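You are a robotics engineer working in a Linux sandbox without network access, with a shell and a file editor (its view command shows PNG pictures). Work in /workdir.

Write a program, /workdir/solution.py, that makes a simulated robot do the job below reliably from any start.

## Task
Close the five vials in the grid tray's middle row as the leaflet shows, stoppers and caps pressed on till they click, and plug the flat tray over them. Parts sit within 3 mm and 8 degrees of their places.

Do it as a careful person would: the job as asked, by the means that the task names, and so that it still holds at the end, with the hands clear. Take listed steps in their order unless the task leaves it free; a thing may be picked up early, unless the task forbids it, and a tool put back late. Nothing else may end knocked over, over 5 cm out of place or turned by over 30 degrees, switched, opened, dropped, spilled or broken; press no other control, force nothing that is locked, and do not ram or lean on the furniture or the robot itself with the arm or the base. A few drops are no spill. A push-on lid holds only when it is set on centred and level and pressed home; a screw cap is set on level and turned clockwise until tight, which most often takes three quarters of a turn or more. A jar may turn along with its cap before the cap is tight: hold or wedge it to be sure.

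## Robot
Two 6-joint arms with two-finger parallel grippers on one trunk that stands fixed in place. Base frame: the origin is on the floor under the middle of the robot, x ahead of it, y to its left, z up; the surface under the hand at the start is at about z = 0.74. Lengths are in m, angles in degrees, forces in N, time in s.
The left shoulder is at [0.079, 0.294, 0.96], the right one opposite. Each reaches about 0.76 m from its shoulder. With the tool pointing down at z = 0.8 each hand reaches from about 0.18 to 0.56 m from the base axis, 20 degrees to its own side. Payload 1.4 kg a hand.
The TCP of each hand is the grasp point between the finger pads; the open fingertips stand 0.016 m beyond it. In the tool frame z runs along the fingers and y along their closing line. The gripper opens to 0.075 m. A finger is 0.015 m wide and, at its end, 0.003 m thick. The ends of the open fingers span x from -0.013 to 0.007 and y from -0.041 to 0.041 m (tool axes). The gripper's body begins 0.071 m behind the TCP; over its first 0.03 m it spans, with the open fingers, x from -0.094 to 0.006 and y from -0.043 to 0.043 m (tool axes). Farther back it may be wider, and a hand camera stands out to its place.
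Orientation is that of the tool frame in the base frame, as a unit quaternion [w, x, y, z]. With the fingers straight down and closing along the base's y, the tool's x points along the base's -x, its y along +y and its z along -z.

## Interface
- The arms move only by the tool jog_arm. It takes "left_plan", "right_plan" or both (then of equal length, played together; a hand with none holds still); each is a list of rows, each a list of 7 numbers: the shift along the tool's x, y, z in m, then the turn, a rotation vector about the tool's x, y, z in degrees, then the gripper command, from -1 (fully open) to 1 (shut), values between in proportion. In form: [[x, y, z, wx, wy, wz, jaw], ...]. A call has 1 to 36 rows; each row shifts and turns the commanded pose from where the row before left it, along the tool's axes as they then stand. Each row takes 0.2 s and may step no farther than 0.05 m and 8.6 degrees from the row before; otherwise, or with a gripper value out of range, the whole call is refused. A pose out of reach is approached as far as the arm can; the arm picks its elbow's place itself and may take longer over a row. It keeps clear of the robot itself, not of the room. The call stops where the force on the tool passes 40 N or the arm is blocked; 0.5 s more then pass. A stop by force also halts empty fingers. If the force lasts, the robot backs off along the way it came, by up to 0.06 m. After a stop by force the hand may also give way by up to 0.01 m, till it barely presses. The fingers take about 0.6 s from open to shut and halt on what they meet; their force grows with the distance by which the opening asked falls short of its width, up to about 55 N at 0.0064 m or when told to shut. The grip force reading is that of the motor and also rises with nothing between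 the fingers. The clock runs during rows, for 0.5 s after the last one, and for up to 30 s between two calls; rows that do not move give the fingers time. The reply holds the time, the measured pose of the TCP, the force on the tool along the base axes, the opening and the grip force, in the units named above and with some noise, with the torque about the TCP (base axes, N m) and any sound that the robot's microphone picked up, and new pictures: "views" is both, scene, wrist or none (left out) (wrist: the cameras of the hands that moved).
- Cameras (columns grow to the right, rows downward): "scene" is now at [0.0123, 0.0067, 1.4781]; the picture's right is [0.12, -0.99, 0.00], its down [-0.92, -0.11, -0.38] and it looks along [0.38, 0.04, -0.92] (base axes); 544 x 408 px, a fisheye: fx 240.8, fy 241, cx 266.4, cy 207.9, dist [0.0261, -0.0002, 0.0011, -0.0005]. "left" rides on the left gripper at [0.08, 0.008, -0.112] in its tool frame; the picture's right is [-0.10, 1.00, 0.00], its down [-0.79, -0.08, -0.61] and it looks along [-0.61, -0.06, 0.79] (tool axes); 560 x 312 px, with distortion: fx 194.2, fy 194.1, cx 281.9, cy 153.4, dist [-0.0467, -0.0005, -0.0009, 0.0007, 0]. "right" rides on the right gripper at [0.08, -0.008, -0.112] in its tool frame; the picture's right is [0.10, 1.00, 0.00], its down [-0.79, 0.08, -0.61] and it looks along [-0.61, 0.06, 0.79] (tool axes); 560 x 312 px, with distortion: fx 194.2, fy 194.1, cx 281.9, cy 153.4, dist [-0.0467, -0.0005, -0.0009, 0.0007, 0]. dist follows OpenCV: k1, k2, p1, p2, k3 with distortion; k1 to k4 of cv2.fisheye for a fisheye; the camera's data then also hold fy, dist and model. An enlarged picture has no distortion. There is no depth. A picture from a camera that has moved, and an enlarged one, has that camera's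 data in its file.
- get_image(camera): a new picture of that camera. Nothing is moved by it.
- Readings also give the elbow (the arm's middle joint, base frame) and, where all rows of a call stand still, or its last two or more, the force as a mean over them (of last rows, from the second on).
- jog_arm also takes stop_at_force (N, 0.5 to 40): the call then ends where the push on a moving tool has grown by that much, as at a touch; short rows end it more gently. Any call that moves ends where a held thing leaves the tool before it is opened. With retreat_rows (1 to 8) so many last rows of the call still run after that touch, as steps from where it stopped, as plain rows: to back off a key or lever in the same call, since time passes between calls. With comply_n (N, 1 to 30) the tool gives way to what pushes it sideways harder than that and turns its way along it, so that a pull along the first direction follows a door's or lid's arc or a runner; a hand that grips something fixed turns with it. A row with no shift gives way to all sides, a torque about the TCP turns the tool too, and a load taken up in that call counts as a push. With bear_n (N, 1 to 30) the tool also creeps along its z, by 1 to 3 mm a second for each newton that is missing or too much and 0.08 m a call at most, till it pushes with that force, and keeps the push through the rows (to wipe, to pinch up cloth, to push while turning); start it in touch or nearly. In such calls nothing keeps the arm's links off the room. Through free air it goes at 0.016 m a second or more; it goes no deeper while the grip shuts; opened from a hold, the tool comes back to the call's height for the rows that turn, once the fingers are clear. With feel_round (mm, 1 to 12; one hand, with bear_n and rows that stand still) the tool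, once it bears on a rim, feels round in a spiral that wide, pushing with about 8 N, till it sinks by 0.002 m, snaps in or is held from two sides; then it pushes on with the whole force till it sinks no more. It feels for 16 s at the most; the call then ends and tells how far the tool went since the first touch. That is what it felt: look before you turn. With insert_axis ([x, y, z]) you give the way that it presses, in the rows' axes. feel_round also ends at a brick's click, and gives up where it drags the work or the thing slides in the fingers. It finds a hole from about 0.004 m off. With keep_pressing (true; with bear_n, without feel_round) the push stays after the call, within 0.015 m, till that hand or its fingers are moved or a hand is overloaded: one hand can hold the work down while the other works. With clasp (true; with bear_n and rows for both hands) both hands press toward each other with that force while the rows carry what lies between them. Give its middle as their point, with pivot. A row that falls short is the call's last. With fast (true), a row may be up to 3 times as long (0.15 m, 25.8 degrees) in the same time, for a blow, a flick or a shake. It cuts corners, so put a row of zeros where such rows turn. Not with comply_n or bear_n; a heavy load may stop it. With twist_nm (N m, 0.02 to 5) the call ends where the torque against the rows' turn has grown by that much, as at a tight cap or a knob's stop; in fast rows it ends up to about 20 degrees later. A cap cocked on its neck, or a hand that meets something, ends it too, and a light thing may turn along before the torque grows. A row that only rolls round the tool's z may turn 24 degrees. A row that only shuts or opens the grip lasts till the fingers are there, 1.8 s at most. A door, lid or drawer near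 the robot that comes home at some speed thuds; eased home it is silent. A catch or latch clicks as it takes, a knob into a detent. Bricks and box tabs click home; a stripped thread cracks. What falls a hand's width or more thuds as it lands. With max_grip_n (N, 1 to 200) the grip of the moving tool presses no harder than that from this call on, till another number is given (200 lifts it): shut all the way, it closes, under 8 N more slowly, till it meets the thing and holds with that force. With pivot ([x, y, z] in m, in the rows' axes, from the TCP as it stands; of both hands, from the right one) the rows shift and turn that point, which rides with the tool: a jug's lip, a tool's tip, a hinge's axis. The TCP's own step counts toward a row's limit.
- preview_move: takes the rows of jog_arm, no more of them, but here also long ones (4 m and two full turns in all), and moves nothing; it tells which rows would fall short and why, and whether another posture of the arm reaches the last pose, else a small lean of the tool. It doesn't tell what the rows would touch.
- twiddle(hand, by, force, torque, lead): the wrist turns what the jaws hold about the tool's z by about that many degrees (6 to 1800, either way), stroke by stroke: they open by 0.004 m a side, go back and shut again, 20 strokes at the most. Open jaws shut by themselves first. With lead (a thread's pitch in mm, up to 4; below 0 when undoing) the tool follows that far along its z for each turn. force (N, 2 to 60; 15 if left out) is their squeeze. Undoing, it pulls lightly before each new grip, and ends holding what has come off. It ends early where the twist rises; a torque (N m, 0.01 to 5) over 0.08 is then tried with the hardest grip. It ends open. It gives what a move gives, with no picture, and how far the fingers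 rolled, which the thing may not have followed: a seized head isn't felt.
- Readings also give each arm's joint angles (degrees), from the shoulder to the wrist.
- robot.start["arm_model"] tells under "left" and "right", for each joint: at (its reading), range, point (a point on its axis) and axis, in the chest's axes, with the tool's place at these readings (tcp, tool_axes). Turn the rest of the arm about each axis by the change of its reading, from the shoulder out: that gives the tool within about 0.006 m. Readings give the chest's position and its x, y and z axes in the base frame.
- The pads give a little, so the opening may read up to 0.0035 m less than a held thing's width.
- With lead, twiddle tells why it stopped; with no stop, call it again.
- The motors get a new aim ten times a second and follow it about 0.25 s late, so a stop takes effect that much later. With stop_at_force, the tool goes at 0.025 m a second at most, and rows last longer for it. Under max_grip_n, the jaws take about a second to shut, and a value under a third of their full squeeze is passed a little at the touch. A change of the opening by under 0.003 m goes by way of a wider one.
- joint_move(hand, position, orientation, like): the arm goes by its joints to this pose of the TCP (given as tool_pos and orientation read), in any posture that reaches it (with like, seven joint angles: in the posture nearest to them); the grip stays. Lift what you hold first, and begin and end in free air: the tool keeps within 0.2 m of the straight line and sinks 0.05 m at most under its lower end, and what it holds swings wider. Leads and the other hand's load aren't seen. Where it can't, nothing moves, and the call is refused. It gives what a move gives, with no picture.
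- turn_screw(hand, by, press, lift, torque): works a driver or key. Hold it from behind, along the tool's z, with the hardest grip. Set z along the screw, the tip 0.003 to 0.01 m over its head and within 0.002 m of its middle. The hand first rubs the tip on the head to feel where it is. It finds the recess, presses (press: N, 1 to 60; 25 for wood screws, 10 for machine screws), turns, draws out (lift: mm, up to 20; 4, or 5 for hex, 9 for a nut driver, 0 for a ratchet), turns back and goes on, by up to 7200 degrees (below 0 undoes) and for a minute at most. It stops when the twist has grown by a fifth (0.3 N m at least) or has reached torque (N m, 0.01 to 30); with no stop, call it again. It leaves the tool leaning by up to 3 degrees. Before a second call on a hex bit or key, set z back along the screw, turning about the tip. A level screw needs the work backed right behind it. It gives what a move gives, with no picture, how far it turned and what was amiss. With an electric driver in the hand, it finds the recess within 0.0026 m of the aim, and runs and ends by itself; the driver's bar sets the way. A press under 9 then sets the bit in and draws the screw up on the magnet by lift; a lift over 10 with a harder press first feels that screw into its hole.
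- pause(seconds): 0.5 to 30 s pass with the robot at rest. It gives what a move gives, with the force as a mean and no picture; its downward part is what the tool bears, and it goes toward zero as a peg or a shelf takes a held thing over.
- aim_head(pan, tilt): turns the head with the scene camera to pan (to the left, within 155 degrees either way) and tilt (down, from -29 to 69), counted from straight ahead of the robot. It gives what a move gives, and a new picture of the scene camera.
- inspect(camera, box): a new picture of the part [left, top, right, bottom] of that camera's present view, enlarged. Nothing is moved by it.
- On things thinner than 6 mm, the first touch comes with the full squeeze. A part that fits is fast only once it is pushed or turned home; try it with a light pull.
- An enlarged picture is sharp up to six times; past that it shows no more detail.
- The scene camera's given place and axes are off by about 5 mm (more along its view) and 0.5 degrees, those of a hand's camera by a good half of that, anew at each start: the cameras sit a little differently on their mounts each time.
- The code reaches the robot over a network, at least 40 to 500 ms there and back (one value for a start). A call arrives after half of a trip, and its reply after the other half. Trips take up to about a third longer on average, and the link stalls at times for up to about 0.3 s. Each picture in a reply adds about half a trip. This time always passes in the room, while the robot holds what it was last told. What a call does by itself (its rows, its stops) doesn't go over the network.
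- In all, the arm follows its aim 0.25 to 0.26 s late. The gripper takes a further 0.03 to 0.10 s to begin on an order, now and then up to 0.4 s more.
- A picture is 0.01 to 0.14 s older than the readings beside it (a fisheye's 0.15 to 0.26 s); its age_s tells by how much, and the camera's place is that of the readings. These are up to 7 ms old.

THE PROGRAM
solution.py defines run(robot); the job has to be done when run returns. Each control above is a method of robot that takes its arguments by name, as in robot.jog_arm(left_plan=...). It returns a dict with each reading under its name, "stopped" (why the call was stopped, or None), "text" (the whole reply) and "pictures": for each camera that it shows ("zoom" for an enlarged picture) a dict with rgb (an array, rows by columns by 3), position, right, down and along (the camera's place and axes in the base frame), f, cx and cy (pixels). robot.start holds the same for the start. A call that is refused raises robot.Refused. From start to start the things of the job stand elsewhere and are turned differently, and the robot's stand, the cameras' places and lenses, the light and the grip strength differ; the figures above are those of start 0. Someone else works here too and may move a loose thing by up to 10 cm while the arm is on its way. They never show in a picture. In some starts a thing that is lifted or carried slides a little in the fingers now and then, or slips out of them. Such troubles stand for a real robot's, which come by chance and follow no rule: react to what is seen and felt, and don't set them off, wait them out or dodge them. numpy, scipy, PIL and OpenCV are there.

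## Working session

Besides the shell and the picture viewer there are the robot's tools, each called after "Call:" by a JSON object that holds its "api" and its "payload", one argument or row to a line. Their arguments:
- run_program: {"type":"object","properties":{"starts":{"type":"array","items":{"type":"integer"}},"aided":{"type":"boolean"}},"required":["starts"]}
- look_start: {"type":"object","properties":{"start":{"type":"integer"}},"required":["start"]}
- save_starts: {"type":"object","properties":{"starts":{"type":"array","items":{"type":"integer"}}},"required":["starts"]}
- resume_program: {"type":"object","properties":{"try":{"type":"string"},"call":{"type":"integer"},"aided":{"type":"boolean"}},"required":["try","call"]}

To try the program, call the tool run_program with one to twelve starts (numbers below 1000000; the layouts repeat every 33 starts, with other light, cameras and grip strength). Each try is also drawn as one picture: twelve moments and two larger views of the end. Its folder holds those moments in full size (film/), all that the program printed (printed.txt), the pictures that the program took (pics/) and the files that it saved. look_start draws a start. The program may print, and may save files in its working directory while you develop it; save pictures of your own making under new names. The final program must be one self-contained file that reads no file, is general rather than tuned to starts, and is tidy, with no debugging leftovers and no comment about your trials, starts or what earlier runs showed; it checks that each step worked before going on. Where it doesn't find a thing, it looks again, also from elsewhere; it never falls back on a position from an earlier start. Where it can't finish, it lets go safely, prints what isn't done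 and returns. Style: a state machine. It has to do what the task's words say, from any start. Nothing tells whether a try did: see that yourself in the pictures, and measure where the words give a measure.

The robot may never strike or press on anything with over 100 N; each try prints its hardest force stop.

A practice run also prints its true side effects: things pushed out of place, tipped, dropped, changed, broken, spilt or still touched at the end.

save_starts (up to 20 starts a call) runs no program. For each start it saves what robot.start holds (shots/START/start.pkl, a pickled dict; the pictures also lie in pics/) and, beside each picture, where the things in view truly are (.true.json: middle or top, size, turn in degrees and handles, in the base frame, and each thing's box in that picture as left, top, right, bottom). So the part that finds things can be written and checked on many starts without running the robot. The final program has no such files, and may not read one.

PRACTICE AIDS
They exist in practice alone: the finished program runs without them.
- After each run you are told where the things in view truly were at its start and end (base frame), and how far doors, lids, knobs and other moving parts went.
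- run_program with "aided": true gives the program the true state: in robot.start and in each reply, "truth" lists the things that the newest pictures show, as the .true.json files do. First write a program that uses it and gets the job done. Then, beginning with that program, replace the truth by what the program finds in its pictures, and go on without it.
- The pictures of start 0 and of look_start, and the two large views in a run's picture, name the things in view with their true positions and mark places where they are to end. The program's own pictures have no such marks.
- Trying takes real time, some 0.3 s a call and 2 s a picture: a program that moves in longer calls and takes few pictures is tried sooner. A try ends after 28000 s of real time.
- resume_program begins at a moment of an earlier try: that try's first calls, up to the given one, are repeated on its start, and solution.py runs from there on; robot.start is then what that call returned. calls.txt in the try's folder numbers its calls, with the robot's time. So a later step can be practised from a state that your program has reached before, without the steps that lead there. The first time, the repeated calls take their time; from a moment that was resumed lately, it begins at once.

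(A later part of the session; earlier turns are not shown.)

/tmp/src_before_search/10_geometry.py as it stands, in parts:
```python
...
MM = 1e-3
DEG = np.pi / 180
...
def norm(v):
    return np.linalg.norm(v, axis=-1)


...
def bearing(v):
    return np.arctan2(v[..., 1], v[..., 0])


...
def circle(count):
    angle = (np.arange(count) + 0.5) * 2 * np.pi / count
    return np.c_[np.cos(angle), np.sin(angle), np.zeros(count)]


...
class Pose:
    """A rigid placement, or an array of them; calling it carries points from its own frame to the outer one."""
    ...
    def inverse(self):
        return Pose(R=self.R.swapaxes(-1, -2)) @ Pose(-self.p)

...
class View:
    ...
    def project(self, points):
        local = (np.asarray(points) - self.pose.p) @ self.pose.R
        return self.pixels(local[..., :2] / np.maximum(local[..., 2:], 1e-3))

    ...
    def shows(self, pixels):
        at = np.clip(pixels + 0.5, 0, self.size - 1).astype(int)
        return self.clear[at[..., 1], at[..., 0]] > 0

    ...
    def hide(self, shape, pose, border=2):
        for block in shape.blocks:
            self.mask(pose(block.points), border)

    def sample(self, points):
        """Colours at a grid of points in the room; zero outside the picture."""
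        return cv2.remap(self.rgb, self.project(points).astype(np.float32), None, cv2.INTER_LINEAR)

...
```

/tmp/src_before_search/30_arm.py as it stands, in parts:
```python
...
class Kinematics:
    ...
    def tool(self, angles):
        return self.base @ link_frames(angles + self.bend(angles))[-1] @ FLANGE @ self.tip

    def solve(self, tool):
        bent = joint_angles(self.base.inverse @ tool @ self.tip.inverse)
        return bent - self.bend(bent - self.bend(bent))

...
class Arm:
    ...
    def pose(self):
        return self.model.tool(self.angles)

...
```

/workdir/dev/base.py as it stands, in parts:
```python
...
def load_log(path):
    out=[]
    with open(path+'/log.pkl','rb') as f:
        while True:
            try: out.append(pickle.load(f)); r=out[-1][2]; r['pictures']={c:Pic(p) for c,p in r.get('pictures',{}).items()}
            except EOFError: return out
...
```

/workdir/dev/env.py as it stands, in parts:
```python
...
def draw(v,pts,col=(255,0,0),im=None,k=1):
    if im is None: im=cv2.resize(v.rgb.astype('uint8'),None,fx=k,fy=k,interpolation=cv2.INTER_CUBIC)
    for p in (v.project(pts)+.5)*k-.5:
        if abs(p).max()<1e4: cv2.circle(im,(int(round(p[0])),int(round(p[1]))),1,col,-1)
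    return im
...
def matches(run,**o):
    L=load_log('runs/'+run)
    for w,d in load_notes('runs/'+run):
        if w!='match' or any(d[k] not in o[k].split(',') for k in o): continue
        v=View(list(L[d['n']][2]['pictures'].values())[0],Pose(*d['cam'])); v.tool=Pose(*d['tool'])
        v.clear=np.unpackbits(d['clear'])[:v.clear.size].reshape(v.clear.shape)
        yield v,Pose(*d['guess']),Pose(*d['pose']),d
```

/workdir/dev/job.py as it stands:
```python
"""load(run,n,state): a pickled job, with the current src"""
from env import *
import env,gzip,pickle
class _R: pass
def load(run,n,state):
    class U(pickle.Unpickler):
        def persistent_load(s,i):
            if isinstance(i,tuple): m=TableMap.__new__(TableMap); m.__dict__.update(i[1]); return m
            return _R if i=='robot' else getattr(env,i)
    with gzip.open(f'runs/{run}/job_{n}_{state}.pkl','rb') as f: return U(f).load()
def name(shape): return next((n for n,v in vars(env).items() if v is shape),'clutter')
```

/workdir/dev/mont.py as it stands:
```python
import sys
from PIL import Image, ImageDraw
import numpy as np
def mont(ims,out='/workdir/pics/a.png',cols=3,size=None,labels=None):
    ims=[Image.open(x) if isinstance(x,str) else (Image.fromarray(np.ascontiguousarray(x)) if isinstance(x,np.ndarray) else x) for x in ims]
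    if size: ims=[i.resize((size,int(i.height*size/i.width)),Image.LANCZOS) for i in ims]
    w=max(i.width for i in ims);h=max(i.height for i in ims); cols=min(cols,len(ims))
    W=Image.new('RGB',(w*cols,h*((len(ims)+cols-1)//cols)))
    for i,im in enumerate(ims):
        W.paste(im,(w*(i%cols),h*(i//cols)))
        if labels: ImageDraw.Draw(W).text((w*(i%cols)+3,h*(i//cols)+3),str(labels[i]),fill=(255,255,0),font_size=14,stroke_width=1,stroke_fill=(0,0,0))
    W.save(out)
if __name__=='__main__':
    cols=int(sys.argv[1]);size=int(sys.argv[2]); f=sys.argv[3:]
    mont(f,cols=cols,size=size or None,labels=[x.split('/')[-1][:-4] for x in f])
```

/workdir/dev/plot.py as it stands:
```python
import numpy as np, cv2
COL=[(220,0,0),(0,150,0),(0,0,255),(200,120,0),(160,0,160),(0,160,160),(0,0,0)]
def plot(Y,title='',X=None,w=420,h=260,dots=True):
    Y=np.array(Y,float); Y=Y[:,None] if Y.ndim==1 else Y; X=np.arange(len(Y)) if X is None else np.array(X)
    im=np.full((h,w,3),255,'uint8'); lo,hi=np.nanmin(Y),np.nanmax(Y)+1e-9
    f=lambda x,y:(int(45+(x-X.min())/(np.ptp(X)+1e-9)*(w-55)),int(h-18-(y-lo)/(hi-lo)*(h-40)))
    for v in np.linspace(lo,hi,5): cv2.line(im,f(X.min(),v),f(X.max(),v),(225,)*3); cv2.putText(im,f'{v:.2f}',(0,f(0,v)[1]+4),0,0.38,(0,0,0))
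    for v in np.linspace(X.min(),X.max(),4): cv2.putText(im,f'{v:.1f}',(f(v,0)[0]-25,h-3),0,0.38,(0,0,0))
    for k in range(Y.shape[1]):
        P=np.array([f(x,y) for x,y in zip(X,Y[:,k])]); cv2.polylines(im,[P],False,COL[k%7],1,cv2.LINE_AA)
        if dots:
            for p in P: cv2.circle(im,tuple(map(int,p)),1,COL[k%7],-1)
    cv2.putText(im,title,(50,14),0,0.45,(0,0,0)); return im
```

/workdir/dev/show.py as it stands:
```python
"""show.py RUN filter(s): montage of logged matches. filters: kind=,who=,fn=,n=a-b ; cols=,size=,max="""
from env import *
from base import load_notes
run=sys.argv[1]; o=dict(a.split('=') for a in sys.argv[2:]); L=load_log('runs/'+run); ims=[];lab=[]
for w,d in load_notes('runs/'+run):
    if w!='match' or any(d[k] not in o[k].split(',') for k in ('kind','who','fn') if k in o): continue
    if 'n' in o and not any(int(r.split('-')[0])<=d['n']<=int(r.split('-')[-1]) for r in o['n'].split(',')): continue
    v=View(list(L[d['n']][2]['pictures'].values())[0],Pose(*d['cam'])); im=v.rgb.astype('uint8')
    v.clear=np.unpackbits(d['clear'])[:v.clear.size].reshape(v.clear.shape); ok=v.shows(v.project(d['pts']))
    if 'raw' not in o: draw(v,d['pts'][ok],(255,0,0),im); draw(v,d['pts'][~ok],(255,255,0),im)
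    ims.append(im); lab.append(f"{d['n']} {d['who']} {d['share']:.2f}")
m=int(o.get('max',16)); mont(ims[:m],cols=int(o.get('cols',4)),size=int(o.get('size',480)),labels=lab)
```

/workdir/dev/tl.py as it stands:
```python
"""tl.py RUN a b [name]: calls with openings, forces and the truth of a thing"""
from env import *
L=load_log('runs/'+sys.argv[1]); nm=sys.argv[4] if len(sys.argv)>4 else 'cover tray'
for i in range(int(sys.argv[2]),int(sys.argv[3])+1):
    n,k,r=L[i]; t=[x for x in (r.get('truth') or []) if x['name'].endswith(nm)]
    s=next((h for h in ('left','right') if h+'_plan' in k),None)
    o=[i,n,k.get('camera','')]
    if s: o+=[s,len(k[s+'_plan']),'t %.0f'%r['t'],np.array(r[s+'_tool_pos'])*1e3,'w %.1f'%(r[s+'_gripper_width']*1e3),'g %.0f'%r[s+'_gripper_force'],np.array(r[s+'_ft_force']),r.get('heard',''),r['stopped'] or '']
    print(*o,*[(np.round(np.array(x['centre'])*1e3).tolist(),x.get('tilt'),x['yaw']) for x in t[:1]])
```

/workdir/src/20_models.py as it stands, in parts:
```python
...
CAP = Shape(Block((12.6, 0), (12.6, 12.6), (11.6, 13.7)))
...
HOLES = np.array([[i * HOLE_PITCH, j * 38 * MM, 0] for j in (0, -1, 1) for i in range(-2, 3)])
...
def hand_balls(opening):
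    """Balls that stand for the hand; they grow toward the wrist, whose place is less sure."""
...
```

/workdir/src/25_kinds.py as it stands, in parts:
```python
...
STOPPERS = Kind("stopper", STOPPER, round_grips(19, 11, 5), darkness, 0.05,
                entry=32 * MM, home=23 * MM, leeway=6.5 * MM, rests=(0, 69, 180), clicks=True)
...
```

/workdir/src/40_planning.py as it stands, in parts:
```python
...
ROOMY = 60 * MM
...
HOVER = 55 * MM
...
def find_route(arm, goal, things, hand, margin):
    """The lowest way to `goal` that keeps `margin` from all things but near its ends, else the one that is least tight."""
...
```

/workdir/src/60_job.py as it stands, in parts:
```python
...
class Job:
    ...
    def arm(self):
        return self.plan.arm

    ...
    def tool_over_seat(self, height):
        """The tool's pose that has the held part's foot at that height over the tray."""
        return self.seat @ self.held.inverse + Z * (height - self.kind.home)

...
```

```bash
cd /workdir && awk '/^#5[56][0-9] /{f=1} f' runs/029_start0/printed.txt | cut -c1-200 | head -36; echo =====;  awk '/CHOOSE cover/{f=1} f' runs/029_start3/printed.txt | cut -c1-250 | head -75; echo ====; awk '/CHOOSE cover/{f=1} f' runs/029_start14/printed.txt | cut -c1-200 | head -12
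```

```text
#557 t=826 CHOOSE stopper [2 2 2 2 1]
   plan left seat 4 cost 5.8 part [691.6 260.6 740. ] tilt 0 slant 50 [-7.5  0.  21.3] [  5.  81. -59.  35. -40.  41.] [-17.  43.   5.   9. -40.  40.]
#557 t=826 PICK stopper [2 2 2 2 1]
    #560 any [ 3.9 -1.5 -2. ] [ 0.2  0.2 -0. ] tilt 0.3 0.96 114
pick: the left arm cannot reach that far
#566 t=851 RECOVER stopper [2 2 2 2 1]
#568 t=854 SURVEY stopper [2 2 2 2 1]
   seen [0, 1, 5, 1] tray [513.3 -28.2 768. ] 88.4
#576 t=862 CHOOSE stopper [2 2 2 2 1]
   plan left seat 4 cost 6.6 part [693.  261.5 740. ] tilt 0 slant 48 [-7.3  0.  21.6] [  4.  75. -46.  24. -31.  31.] [-18.  43.   3.  13. -38.  41.]
#576 t=862 PICK stopper [2 2 2 2 1]
    #579 any [ 1.5 -2.1 -2.1] [ 0.3  0.3 -0. ] tilt 0.4 1.0 121
    #582 resting [-0.3 -0.3 -0.1] [-0.   0.1  0. ] tilt 0.5 0.99 120
#587 t=889 CARRY stopper [2 2 2 2 1]
carry: there is no free way for the left arm
#587 t=889 RECOVER stopper [2 2 2 2 1]
#589 t=893 SURVEY stopper [2 2 2 2 1]
   seen [0, 0, 5, 1] tray [511.5 -29.6 768. ] 88.5
#597 t=901 CHOOSE stopper [2 2 2 2 1]
   plan left seat table cost 3.9 part [513.9  58.4 791. ] tilt 0 slant 48 [-6.6  0.  19.5] [-16.  53. -17.  41. -47.  67.] [-53.  43.  24. -22. -12.   9.]
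#597 t=901 SET_DOWN stopper [2 2 2 2 1]
    #600 held [-0.4  0.9  0.4] [-0. -0.  0.] tilt 0.0 0.99 80
    lower (-0.2 0.1 13.1|3) (-0.4 0.4 11.3|3) (-0.6 -0.3 8.9|2) (-0.8 0.1 6.5|3) (-0.9 0.0 4.3|4) (-0.3 -0.3 2.9|3) (0.5 0.3 1.8|6) (2.0 0.1 1.1|10) turn 0.2 w 17.6
#612 t=935 SURVEY stopper [2 2 2 2 1]
   seen [0, 1, 5, 1] tray [511.5 -29.7 768. ] 88.5
#621 t=946 CHOOSE stopper [2 2 2 2 1]
   plan left seat 4 cost 0.3 part [ 334.4 -120.3  740. ] tilt 0 slant 35 [-6.1  0.  22.8] [-55.  44.  10.   2.  -4.   2.] [-21.  47. -10.  31. -27.  43.]
#621 t=946 PICK stopper [2 2 2 2 1]
    #624 any [-2.  -2.1  1.6] [ 0.1  0.3 -0. ] tilt 0.3 1.0 115
    #627 resting [0.  0.5 0.1] [0.1 0.2 0. ] tilt 0.5 1.0 119
#635 t=979 CARRY stopper [2 2 2 2 1]
    #637 held [-0.1  0.3  0.4] [ 0.2  0.1 -0. ] tilt 0.7 1.0 77
    #638 tray [ 0.9  1.6 -0.6] [ 0.1  0.  -0.1] tilt 0.1 0.78 230
#638 t=984 ALIGN stopper [2 2 2 2 1]
    #640 held [-0.   0.1  0. ] [ 0.  0. -0.] tilt 1.0 1.0 77
    #641 tray [ 0.1 -0.4  0. ] [-0.1 -0.1  0. ] tilt 0.1 0.87 247
=====
#936 t=1309 CHOOSE cover [3 3 3 3 3]
   plan right seat air cost 9.9 part [ 671.3 -210.5  748.4] tilt 3 slant 40 [-6.1  0.  67.1] [  3.  61. -34.  30.  30. -38.] [  33.    5.   47.  -11.   52. -101.]
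#936 t=1309 PICK cover [3 3 3 3 3]
    #939 cover [-3.   2.  -4.8] [-0.5  0.   0.1] tilt 3.0 0.96 273 [11.5 -4.9 -0.9] 3 1.0
#945 t=1351 HAND_OVER cover [3 3 3 3 3]
    #947 cover [-0.2  0.7 -0.8] [ 0.2 -0.6 -1.1] tilt 54.6 0.96 183 [14.5 -4.7  2.3] 54 0.5
    #950 cover [-1.1 -3.6 -2.7] [-0.8  0.7 -0.2] tilt 55.8 0.87 215 [13.9 -8.1 -0.3] 56 -0.4
   plan left seat 2 cost 5.5 part [386.6  50.3 895. ] tilt 57 slant 90 [ 70.5 -27.4  60.7] [-26.   8.  18.  50. -37.   9.] [-43.  72.   3. -76.  65. -88.]
#960 t=1394 CARRY cover [3 3 3 3 3]
    #962 cover [-1.1 -2.1 -1.5] [-0.2  1.2 -0.6] tilt 3.7 0.8 279 [13.  -3.7  1.1] 3 -0.3
    #962 tray [-0.4 -0.3  0. ] [-0.  -0.  -0.1] tilt 0.0 0.3 21
carry: the grid tray has been moved
#962 t=1401 RECOVER cover [3 3 3 3 3]
#962 t=1401 SURVEY cover [3 3 3 3 3]
    #972 tray [-9.8 -1.2 12.8] [-0.2 -0.9 -0.1] tilt 0.9 1.0 156
   seen [0, 0, 0, 0] tray [612.   69.9 768. ] 91.8
#972 t=1416 CHOOSE cover [3 3 3 3 3]
   plan left seat table cost 9.8 part [612.   69.9 757.7] tilt 0 slant 91 [ 68.9 -26.8  61.4] [ -10.  100.  -77. -202.  -33.   92.] [-38.  31.  20.  19.  -8.  19.]
#972 t=1416 SET_DOWN cover [3 3 3 3 3]
    #975 cover [-0.1  3.2  3.4] [0.3 0.2 0.2] tilt 89.9 0.85 236 [14.3 -3.5  3.8] 89 0.4
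    lower (0.1 -0.2 11.5|1) (-0.5 0.5 9.7|0) (-0.0 0.1 7.9|0) (0.6 -0.2 6.5|1) (-0.5 0.5 3.5|0) (0.3 0.1 1.7|1) (0.5 0.4 1.2|3) (0.0 0.4 0.7|9) turn 0.2 w 15.6
#987 t=1465 SURVEY cover [3 3 3 3 3]
    #997 tray [-10.1  -1.4  12.8] [-0.2 -0.9 -0.1] tilt 0.9 1.0 156
   seen [0, 0, 0, 1] tray [612.3  70.2 768. ] 91.8
#997 t=1474 CHOOSE cover [3 3 3 3 3]
   plan right seat air cost 13.6 part [463.7  20.4 771.1] tilt 90 slant 90 [ 14.8 -27.6  60.7] [ 52.  55. -21.  61. -10. -69.] [ 11.  17.  37. -17.  48.  67.]
#997 t=1474 PICK cover [3 3 3 3 3]
    #1000 cover [ 1.9  3.5 -2.3] [0.  0.9 1.3] tilt 89.4 0.98 149 [12.1 -1.4  2.2] 90 1.2
#1007 t=1531 HAND_OVER cover [3 3 3 3 3]
    #1010 cover [ 2.2  3.1 -3.1] [-2.   0.5 -2.4] tilt 28.1 0.9 271 [18.6 -3.  -1.6] 27 -0.1
    #1015 cover [-1.7 -2.9 -1.6] [ 2.3 -1.7  0. ] tilt 22.4 0.67 232 [16.1 -6.7 -3.5] 24 -0.2
   plan left seat 2 cost 6.4 part [430.1 -69.5 870.2] tilt 25 slant 60 [-37.3   0.   64.7] [-37.  11.  38. -24. -12. -21.] [ -7.  70. -48.  52. -59.  75.]
#1026 t=1578 CARRY cover [3 3 3 3 3]
    #1028 cover [-3.6  6.5  4.1] [0.1 3.6 0.3] tilt 3.5 0.81 189 [14.  -2.   1.2] 3 -0.2
    #1028 tray [ 0.4  0.4 -0. ] [-0.  0. -0.] tilt 0.0 0.99 143
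#1028 t=1583 ALIGN cover [3 3 3 3 3]
    #1030 cover [-3.6  7.8  2.4] [0.  3.8 0.3] tilt 1.9 0.89 196 [13.1 -2.6  2.2] 1 -0.6
    #1030 tray [ 0. -0. -0.] [-0.  0.  0.] tilt 0.0 0.98 120
    #1035 cover [-3.8  7.2  3. ] [-0.   3.7  0.2] tilt 0.5 0.87 186 [13.4 -2.5  2.1] 2 -0.5
    #1035 tray [-0.1 -0.  -0. ] [-0.  0.  0.] tilt 0.0 0.99 123
#1035 t=1599 INSERT cover [3 3 3 3 3]
    lower (0.7 0.4 18.1|-0) (1.0 1.3 17.7|-0) (0.6 -0.5 14.7|1) (0.9 0.1 14.3|-0) (0.1 0.5 12.7|0) (1.1 0.7 11.6|0) (2.2 1.0 11.0|2) (1.6 1.2 11.0|2) (3.4 0.4 11.1|2) (3.1 0.7 11.1|3) (3.8 0.3 11.1|5) (1.9 0.7 10.7|6) turn 2.7 w 54.0
    lower (0.5 -0.2 10.8|6) turn 0.2 w 54.1
    lower P(-0.4 -0.4 9.8|7) turn 0.7 w 54.1
    lower turn 0.0 w 54.1
    #1053 cover [-1.5  7.7  3.9] [3.5 1.8 0.3] tilt 3.8 0.92 189 [14.4 -2.1  0.5] 5 -0.3
    #1053 tray [ 0.1  0.  -0. ] [-0.  0. -0.] tilt 0.0 0.98 118
#1054 t=1630 ALIGN cover [3 3 3 3 3]
    #1056 cover [-2.   9.2  1.5] [4.8 1.9 0.3] tilt 1.8 0.93 199 [13.4 -2.6  1.7] 3 -0.7
    #1056 tray [-0.1 -0.  -0. ] [-0.  0.  0.] tilt 0.0 0.99 122
    #1064 cover [-2.1  9.  -1.1] [4.9 2.1 0.1] tilt 1.0 0.89 190 [14.6 -2.3  0.5] 1 -0.2
    #1064 tray [-0.2 -0.2 -0. ] [-0.  0. -0.] tilt 0.0 0.98 120
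#1064 t=1643 INSERT cover [3 3 3 3 3]
    lower (-0.6 -2.6 9.8|0) (-0.0 0.7 10.8|0) (1.2 0.7 10.3|0) (1.2 0.8 9.5|-0) (1.5 0.6 8.9|1) (1.1 0.8 8.2|2) (1.8 -1.5 6.4|2) (2.0 -1.8 5.5|2) (2.0 -1.7 4.2|1) (0.2 -2.0 -0.5|0) (0.0 -1.9 -1.0|3) (0.4 -1.9 -1.9|3) (1.4 -1.6 -2.6|6) turn 2.3 w 54.1
    #1078 cover [-1.  10.2  0.9] [ 6.1  1.5 -0.1] tilt 1.7 0.92 195 [15.  -2.7 -0.1] 1 -0.4
    #1078 tray [ 0.4  0.1 -0. ] [-0.   0.   0.1] tilt 0.0 0.98 118
#1080 t=1667 CHECK cover [3 3 3 3 3]
    #1083 cover [-0.   0.2 -0.8] [-0.   0.8  0. ] tilt 0.8 0.88 353 [15.4 -2.5  0.4] 0 -0.2
    #1083 tray [ 0.1  0.2 -0. ] [-0.  0.  0.] tilt 0.0 0.98 118
#1083 t=1677 FINISH cover [3 3 3 3 3]
The job is done.
                                                                                                                                                                                                                                                          
END; [3 3 3 3 3]; True; {'pick': 18, 'insert': 18, 'press': 5, 'hand_over': 2, 'set_down': 1}; #121 pick: ('the vial is not where it was seen'); #962 carry: ('the grid tray has been moved')
====
#962 t=1337 CHOOSE cover [3 3 3 3 3]
   plan left seat 2 cost 4.2 part [ 502.4 -270.1  747.4] tilt 2 slant 90 [ 23.  -28.   60.7] [-48.  81. -17. -66. -37.  87.] [-49.  77. -12. -66.  49.  85.]
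#962 t=1337 PICK cover [3 3 3 3 3]
    #965 cover [-0.1 -0.3 -0.4] [-0.   0.2  0. ] tilt 2.1 0.95 146 [2.1 0.7 2.5] 2 0.0
pick: the fingers have not closed on the cover
#973 t=1369 RECOVER cover [3 3 3 3 3]
#975 t=1372 SURVEY cover [3 3 3 3 3]
    #985 tray [-4.  -0.1  5.4] [ 0.3 -0.4  0.2] tilt 0.5 1.0 156
   seen [0, 0, 0, 1] tray [597.1 -17.  768. ] 90.0
#985 t=1385 CHOOSE cover [3 3 3 3 3]
   plan left seat 2 cost 4.7 part [ 506.4 -280.2  748. ] tilt 3 slant 90 [ 23.  -28.   60.7] [-50.  82. -19. -64. -29.  87.] [-49.  77. -12. -67.  49.  85.]
#985 t=1385 PICK cover [3 3 3 3 3]
```

```bash
cd /workdir/dev && export OMP_NUM_THREADS=1 OPENBLAS_NUM_THREADS=1; python3 tl.py 029_start14 963 974;  python3 show.py 029_start3 n=962,1046 cols=4 size=480
```

```text
963 jog_arm  left 36 t 1351 [606.3 -33.1 886.8] w 30.5 g 0 [-4.7  3.   2.8]   ([499.0, -271.0, 779.0], 2, 5.0)
964 jog_arm  left 24 t 1357 [ 463.7 -209.8  814.6] w 30.5 g 0 [-4.7  3.8  4.9]   ([499.0, -271.0, 779.0], 2, 5.0)
965 get_image left ([499.0, -271.0, 779.0], 2, 5.0)
966 jog_arm  left 2 t 1358 [ 462.  -214.4  816.7] w 30.5 g 0 [-4.   4.6  5.6]   ([499.0, -271.0, 779.0], 2, 5.0)
967 jog_arm  left 2 t 1360 [ 463.2 -215.5  816.3] w 30.5 g 0 [-4.5  5.7  5.6]   ([499.0, -271.0, 779.0], 2, 5.0)
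968 jog_arm  left 2 t 1361 [ 461.3 -216.7  812.8] w 30.5 g 0 [-3.9  5.6  5.1]   ([499.0, -271.0, 779.0], 2, 5.0)
969 jog_arm  left 5 t 1362 [ 462.7 -239.6  818.9] w 30.6 g 0 [-4.8  5.7  5.9]   ([502.0, -279.0, 779.0], 2, 9.0)
970 jog_arm  left 3 t 1364 [ 464.2 -243.3  811. ] w 30.7 g 0 [-4.3  6.1  5.8]   ([504.0, -282.0, 779.0], 2, 11.0)
971 jog_arm  left 3 t 1366 [ 464.4 -243.6  811.2] w 0.1 g 37 [-4.3  5.7  6.1]   ([504.0, -282.0, 779.0], 2, 11.0)
972 jog_arm  left 4 t 1367 [ 465.  -244.3  813.1] w 31.0 g 0 [-4.1  4.8  4.1]   ([504.0, -283.0, 779.0], 2, 11.0)
973 jog_arm  left 7 t 1369 [ 460.8 -209.   810.1] w 31.0 g 0 [ 4.6 -4.8 -6.7]   ([504.0, -283.0, 779.0], 2, 11.0)
974 jog_arm  left 1 t 1370 [ 460.6 -209.8  810. ] w 31.0 g 0 [-2.5  2.9  1.9]   ([504.0, -283.0, 779.0], 2, 11.0)
```

View /workdir/pics/a.png

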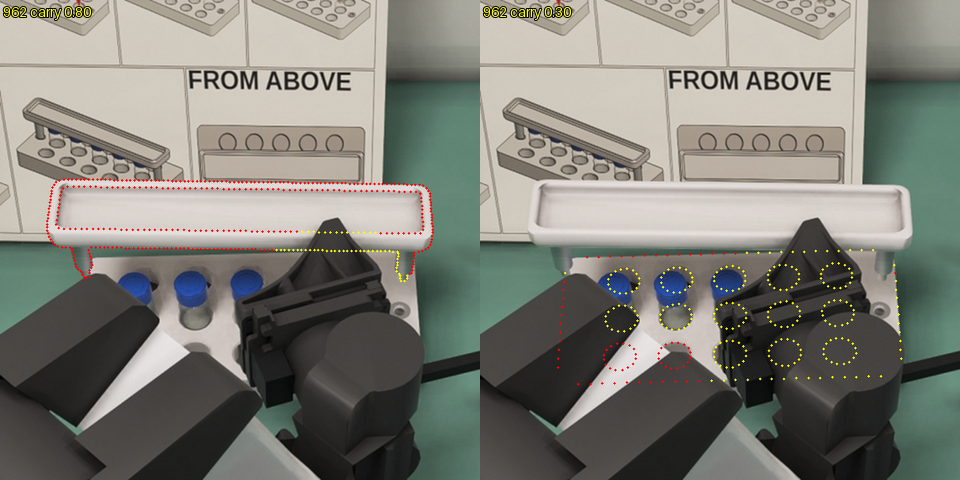

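```bash
cd /workdir/dev && export OMP_NUM_THREADS=1 OPENBLAS_NUM_THREADS=1; cat > t42.py <<'E'
from job import *
import env
j=load('029_start0',587,'carry'); arm=j.arm; goal=j.tool_over_seat(HOVER); things=j.things
hand=np.r_[hand_balls(max(arm.opening,arm.asked_opening)),j.load]
print(arm.angles/DEG,arm.model.solve(goal)/DEG,arm.pose.p*1e3,goal.p*1e3)
print([(name(s),(p.p*1e3).round().tolist(),round(bearing(p.R[:,0])/DEG),round(s.height*1e3)) for s,p in things if p.p[1]>-0.05])
_c=env.clearance
def c(b,t,most=ROOMY):
    g=_c(b,t,most); i=g.argmin(); w=min(t,key=lambda x:_c(b[i][None],[x])[0]); print('%.0f %.0f min %.0f at %d/%d %s'%(g[0]*1e3,g[-1]*1e3,g[i]*1e3,i,len(g),name(w.shape)),b[i,0,:3]*1e3); return g
env.clearance=c
try: r=find_route(arm,goal,things,hand,22*MM); print(len(r))
except Trouble as t: print(t)
E
python3 t42.py
```

```text
[  3.2  74.3 -47.6  26.8 -31.2  31.3] [-17.5  40.    0.7  18.2 -37.8  41.4] [687.9 262.1 771.3] [513.8  66.  842.5]
[('TRUNK', [0.0, 0.0, 0.0], 0, 1600), ('TRAY', [513.0, -28.0, 768.0], 88, 0), ('CLOSED_VIAL', [513.0, -28.0, 768.0], 88, 40), ('CLOSED_VIAL', [515.0, 16.0, 768.0], 88, 40), ('CLOSED_VIAL', [516.0, 60.0, 768.0], 88, 40), ('LEAFLET', [626.0, 11.0, 740.0], 3, 305), ('CAP', [446.0, 157.0, 740.0], 0, 14)]
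1 13 min -11 at 20/56 LEAFLET [646.5 161.3 794. ]
1 13 min -10 at 19/56 LEAFLET [655.2 193.7 808.4]
1 13 min -11 at 24/69 LEAFLET [665.2 188.  827.7]
1 13 min -10 at 22/69 LEAFLET [671.3 213.1 841.5]
1 13 min -11 at 25/84 LEAFLET [680.3 213.2 854.2]
1 13 min -4 at 3/83 LEAFLET [695.  245.9 780.2]
1 13 min -3 at 2/77 LEAFLET [693.1 246.  778.6]
1 13 min -3 at 2/78 LEAFLET [693.1 246.  778.6]
1 13 min -3 at 1/81 LEAFLET [693.2 245.9 771.8]
1 13 min -3 at 1/86 LEAFLET [693.2 245.9 771.8]
1 13 min -3 at 1/88 LEAFLET [693.  246.  772.1]
1 13 min -3 at 1/100 LEAFLET [693.  246.  772.1]
1 13 min -3 at 1/123 LEAFLET [693.2 246.1 771.5]
1 13 min -3 at 1/128 LEAFLET [693.2 246.1 771.5]
1 13 min -9 at 17/73 LEAFLET [699.9 210.5 883.1]
1 13 min -5 at 19/98 LEAFLET [687.2 220.4 873.6]
1 13 min -4 at 2/84 LEAFLET [694.1 245.8 775.4]
1 13 min -4 at 2/109 LEAFLET [694.1 245.8 775.4]
1 13 min -4 at 3/97 LEAFLET [695.  245.9 780.2]
1 13 min -4 at 3/120 LEAFLET [695.  245.9 780.2]
1 13 min -3 at 2/91 LEAFLET [693.1 246.  778.6]
1 13 min -3 at 2/119 LEAFLET [693.1 246.  778.6]
1 13 min -3 at 1/98 LEAFLET [693.2 245.9 771.8]
1 13 min -3 at 1/127 LEAFLET [693.2 245.9 771.8]
1 13 min -3 at 1/113 LEAFLET [693.  246.  772.1]
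1 13 min -3 at 1/142 LEAFLET [693.  246.  772.1]
1 13 min -3 at 1/148 LEAFLET [693.2 246.1 771.5]
1 13 min -3 at 1/177 LEAFLET [693.2 246.1 771.5]
1 13 min -4 at 18/103 LEAFLET [709.8 223.3 911.4]
1 13 min -4 at 4/133 LEAFLET [695.8 243.8 779.4]
1 13 min -4 at 2/114 LEAFLET [694.1 245.8 775.4]
1 13 min -4 at 2/144 LEAFLET [694.1 245.8 775.4]
1 13 min -4 at 3/126 LEAFLET [695.  245.9 780.2]
1 13 min -4 at 3/154 LEAFLET [695.  245.9 780.2]
1 13 min -3 at 2/124 LEAFLET [693.1 246.  778.6]
1 13 min -3 at 2/154 LEAFLET [693.1 246.  778.6]
1 13 min -3 at 1/133 LEAFLET [693.2 245.9 771.8]
1 13 min -3 at 1/162 LEAFLET [693.2 245.9 771.8]
1 13 min -3 at 1/148 LEAFLET [693.  246.  772.1]
1 13 min -3 at 1/176 LEAFLET [693.  246.  772.1]
1 13 min -3 at 1/183 LEAFLET [693.2 246.1 771.5]
1 13 min -3 at 1/211 LEAFLET [693.2 246.1 771.5]
there is no free way for the left arm
```

```bash
cd /workdir/dev && export OMP_NUM_THREADS=1 OPENBLAS_NUM_THREADS=1; sed -n 1,149p ../src/10_geometry.py | sed -n '1,45p;125,149p'; cat > t43.py <<'E'
from env import *
import pickle
res=[]
for run in sorted(glob.glob('runs/029_start*')+glob.glob('runs/024_start*')):
    run=run[5:]; cap=None; out=[]
    for v,g,p,d in matches(run,kind='cap',who='align'):
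        if d['fn']=='sight_held': cap=p; continue
        if cap is None or d['fn']!='sight_tray': continue
        seat=p@Pose(HOLES[norm(p(HOLES[:5])-cap.p).argmin()]+Z*STOPPERS.home)
        v.hide(CAP,cap,0)
        pts=seat(circle(48)*8.5*MM+Z*10*MM); ok=v.shows(v.project(pts))
        rgb=v.sample(pts[None])[0][ok]; ref=np.percentile(v.sample(seat(circle(48)*21*MM-Z*STOPPERS.home)[None])[0][:,1],80)
        out.append((d['n'],ok.sum(),np.median(rgb[:,1])/ref if ok.sum() else -1,180-v.tool.tilt/DEG))
    o=np.array(out)
    if len(o): print(run,'n',int(o[:,1].min()),' '.join('%.2f'%x for x in o[:30,2]),'slant',o[:,3].min().round(),o[:,3].max().round())
F=[]
for run in sorted(glob.glob('runs/029_start*')):
    for n,k,r in load_log(run):
        s=next((h for h in ('left','right') if h+'_plan' in k),None)
        if s and r[s+'_tool_pos'][2]>0.84: F.append(r[s+'_ft_force'])
F=np.array(F); print(np.percentile(norm(F),[50,99,99.9,100]),np.percentile(F[:,2],[0,0.1,99.9,100]))
E
python3 t43.py
```

```text
"""Closes five vials in the grid tray's middle row and plugs the cover tray over them."""
import itertools
import re
from collections import namedtuple
from contextlib import suppress
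from dataclasses import dataclass
from enum import Enum
from functools import partial

import cv2
import numpy as np
from scipy.ndimage import map_coordinates, minimum_filter1d
from scipy.optimize import linear_sum_assignment
from scipy.spatial.distance import cdist
from scipy.spatial.transform import Rotation

MM = 1e-3
DEG = np.pi / 180
X, Y, Z = np.eye(3)
TABLE = 0.74


class Trouble(Exception):
    """A step did not work out as expected."""


# ---------------------------------------------------------------- geometry

def norm(v):
    return np.linalg.norm(v, axis=-1)


def unit(v):
    return v / (norm(v)[..., None] + 1e-12)


def wrap(angle, period=2 * np.pi):
    return (angle + period / 2) % period - period / 2


def bearing(v):
    return np.arctan2(v[..., 1], v[..., 0])


def turn(rotvec):
    for _ in range(rounds):
        r = residual(x)
        jacobian = np.stack([(residual(x + 1e-6 * e) - r) / 1e-6 for e in np.eye(len(x))], 1)
        weighted = jacobian.T / (scale ** 2 + r ** 2)
        x = x - np.linalg.solve(weighted @ jacobian + np.diag(spread ** -2.0), weighted @ r + x / spread ** 2)
    return x


# ---------------------------------------------------------------- pictures

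class View:
    """A picture with its lens and the pose (right, down, along) of its camera."""

    def __init__(self, picture, pose=None):
        self.rgb = np.asarray(picture["rgb"], np.float32)
        self.size = np.array(self.rgb.shape[1::-1])
        self.focal = np.array([picture["f"], picture.get("fy", picture["f"])])
        self.centre = np.array([picture["cx"], picture["cy"]]) - 0.5
        self.model = picture.get("model")
        self.dist = np.array(picture.get("dist", ()), float)
        u, _, v = np.linalg.svd(np.array([picture[axis] for axis in ("right", "down", "along")]).T)
        self.pose = Pose(picture["position"], u @ v) if pose is None else pose
        self.clear = np.pad(np.ones(self.size[::-1] - 6, np.uint8), 3)
        self.tool = None

024_start11 n 16 0.21 0.19 0.14 0.16 0.25 0.26 0.21 0.19 0.24 0.24 0.22 0.23 0.24 0.22 slant 29.0 40.0
024_start12 n 29 0.14 0.15 0.14 0.17 0.14 0.13 0.14 0.14 0.15 0.16 slant 35.0 42.0
024_start15 n 18 0.15 0.12 0.17 0.18 0.15 0.14 0.15 0.14 0.20 0.20 slant 26.0 50.0
024_start17 n 23 0.14 0.14 0.13 0.13 0.16 0.14 0.19 0.19 0.15 0.17 slant 25.0 40.0
024_start18 n 9 0.19 0.21 0.16 0.15 0.15 0.12 0.13 0.14 0.20 0.28 0.20 0.18 slant 23.0 30.0
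024_start6 n 22 0.18 0.15 0.17 0.18 0.18 0.18 0.12 0.11 0.14 0.14 0.21 0.22 slant 30.0 41.0
024_start8 n 23 0.16 0.19 0.22 0.19 0.18 0.18 0.14 0.15 0.18 0.21 0.15 0.15 slant 35.0 43.0
024_start9 n 18 0.20 0.15 0.19 0.17 0.20 0.21 0.25 0.21 0.16 0.14 slant 25.0 35.0
029_start0 n 18 0.15 0.15 0.22 0.22 0.27 0.26 0.19 0.21 0.16 0.21 0.18 0.16 slant 25.0 31.0
029_start1 n 25 0.12 0.11 0.21 0.20 0.12 0.11 0.17 0.12 slant 34.0 41.0
029_start10 n 37 0.11 0.13 0.23 0.21 0.19 0.19 0.19 0.19 0.17 0.17 slant 42.0 48.0
029_start13 n 15 0.16 0.14 0.15 0.13 0.10 0.14 0.16 0.15 0.16 0.19 0.18 0.18 slant 25.0 43.0
029_start14 n 22 0.17 0.16 0.17 0.18 0.12 0.13 0.14 0.16 0.14 0.15 0.14 0.17 slant 35.0 43.0
029_start16 n 41 0.16 0.15 0.14 0.15 0.16 0.18 0.18 0.18 0.16 0.17 slant 42.0 48.0
029_start2 n 19 0.15 0.16 0.15 0.10 0.13 0.13 0.13 0.13 0.14 0.14 slant 35.0 44.0
029_start3 n 23 0.13 0.14 0.11 0.12 0.13 0.15 0.11 0.11 0.09 0.11 slant 30.0 44.0
029_start4 n 17 0.16 0.14 0.13 0.15 0.19 0.18 0.15 0.14 0.14 0.18 slant 25.0 35.0
029_start5 n 0 0.20 0.16 0.20 0.19 0.16 0.17 0.23 0.22 -1.00 0.89 -1.00 0.90 0.98 0.85 0.92 0.96 0.82 1.09 1.08 1.03 0.96 1.12 0.99 0.66 0.75 0.76 0.77 0.75 0.73 0.73 slant 24.0 68.0
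029_start7 n 12 0.16 0.17 0.17 0.19 0.17 0.16 0.20 0.24 0.15 0.17 slant 24.0 35.0
[ 5.3 13.5 15.  15.5] [-7.3 -6.2  5.2  7.7]
```

```bash
cd /workdir/dev && export OMP_NUM_THREADS=1 OPENBLAS_NUM_THREADS=1; python3 - <<'E'
from env import *
ims=[]
for v,g,p,d in matches('029_start5',kind='cap',who='align'):
    if d['fn']=='sight_held': cap=p; continue
    if d['n'] not in (798,802,831): continue
    seat=p@Pose(HOLES[norm(p(HOLES[:5])-cap.p).argmin()]+Z*STOPPERS.home)
    print(p.inverse(cap.p)*1e3)
    v.hide(CAP,cap,0)
    pts=seat(circle(48)*8.5*MM+Z*10*MM); v.rgb[v.clear==0]*=[1,.6,.6]
    im=draw(v,pts,k=6); c=(v.project(seat.p)*6).astype(int); ims.append(im[c[1]-200:c[1]+200,c[0]-200:c[0]+200]); print(v.shows(v.project(pts)).sum())
mont(ims,cols=3,size=400)
E
```

```text
[-0.3  1.7 46.7]
36
[ 0.2 -0.2 41.6]
24
[-2.   0.2 43.7]
33
```

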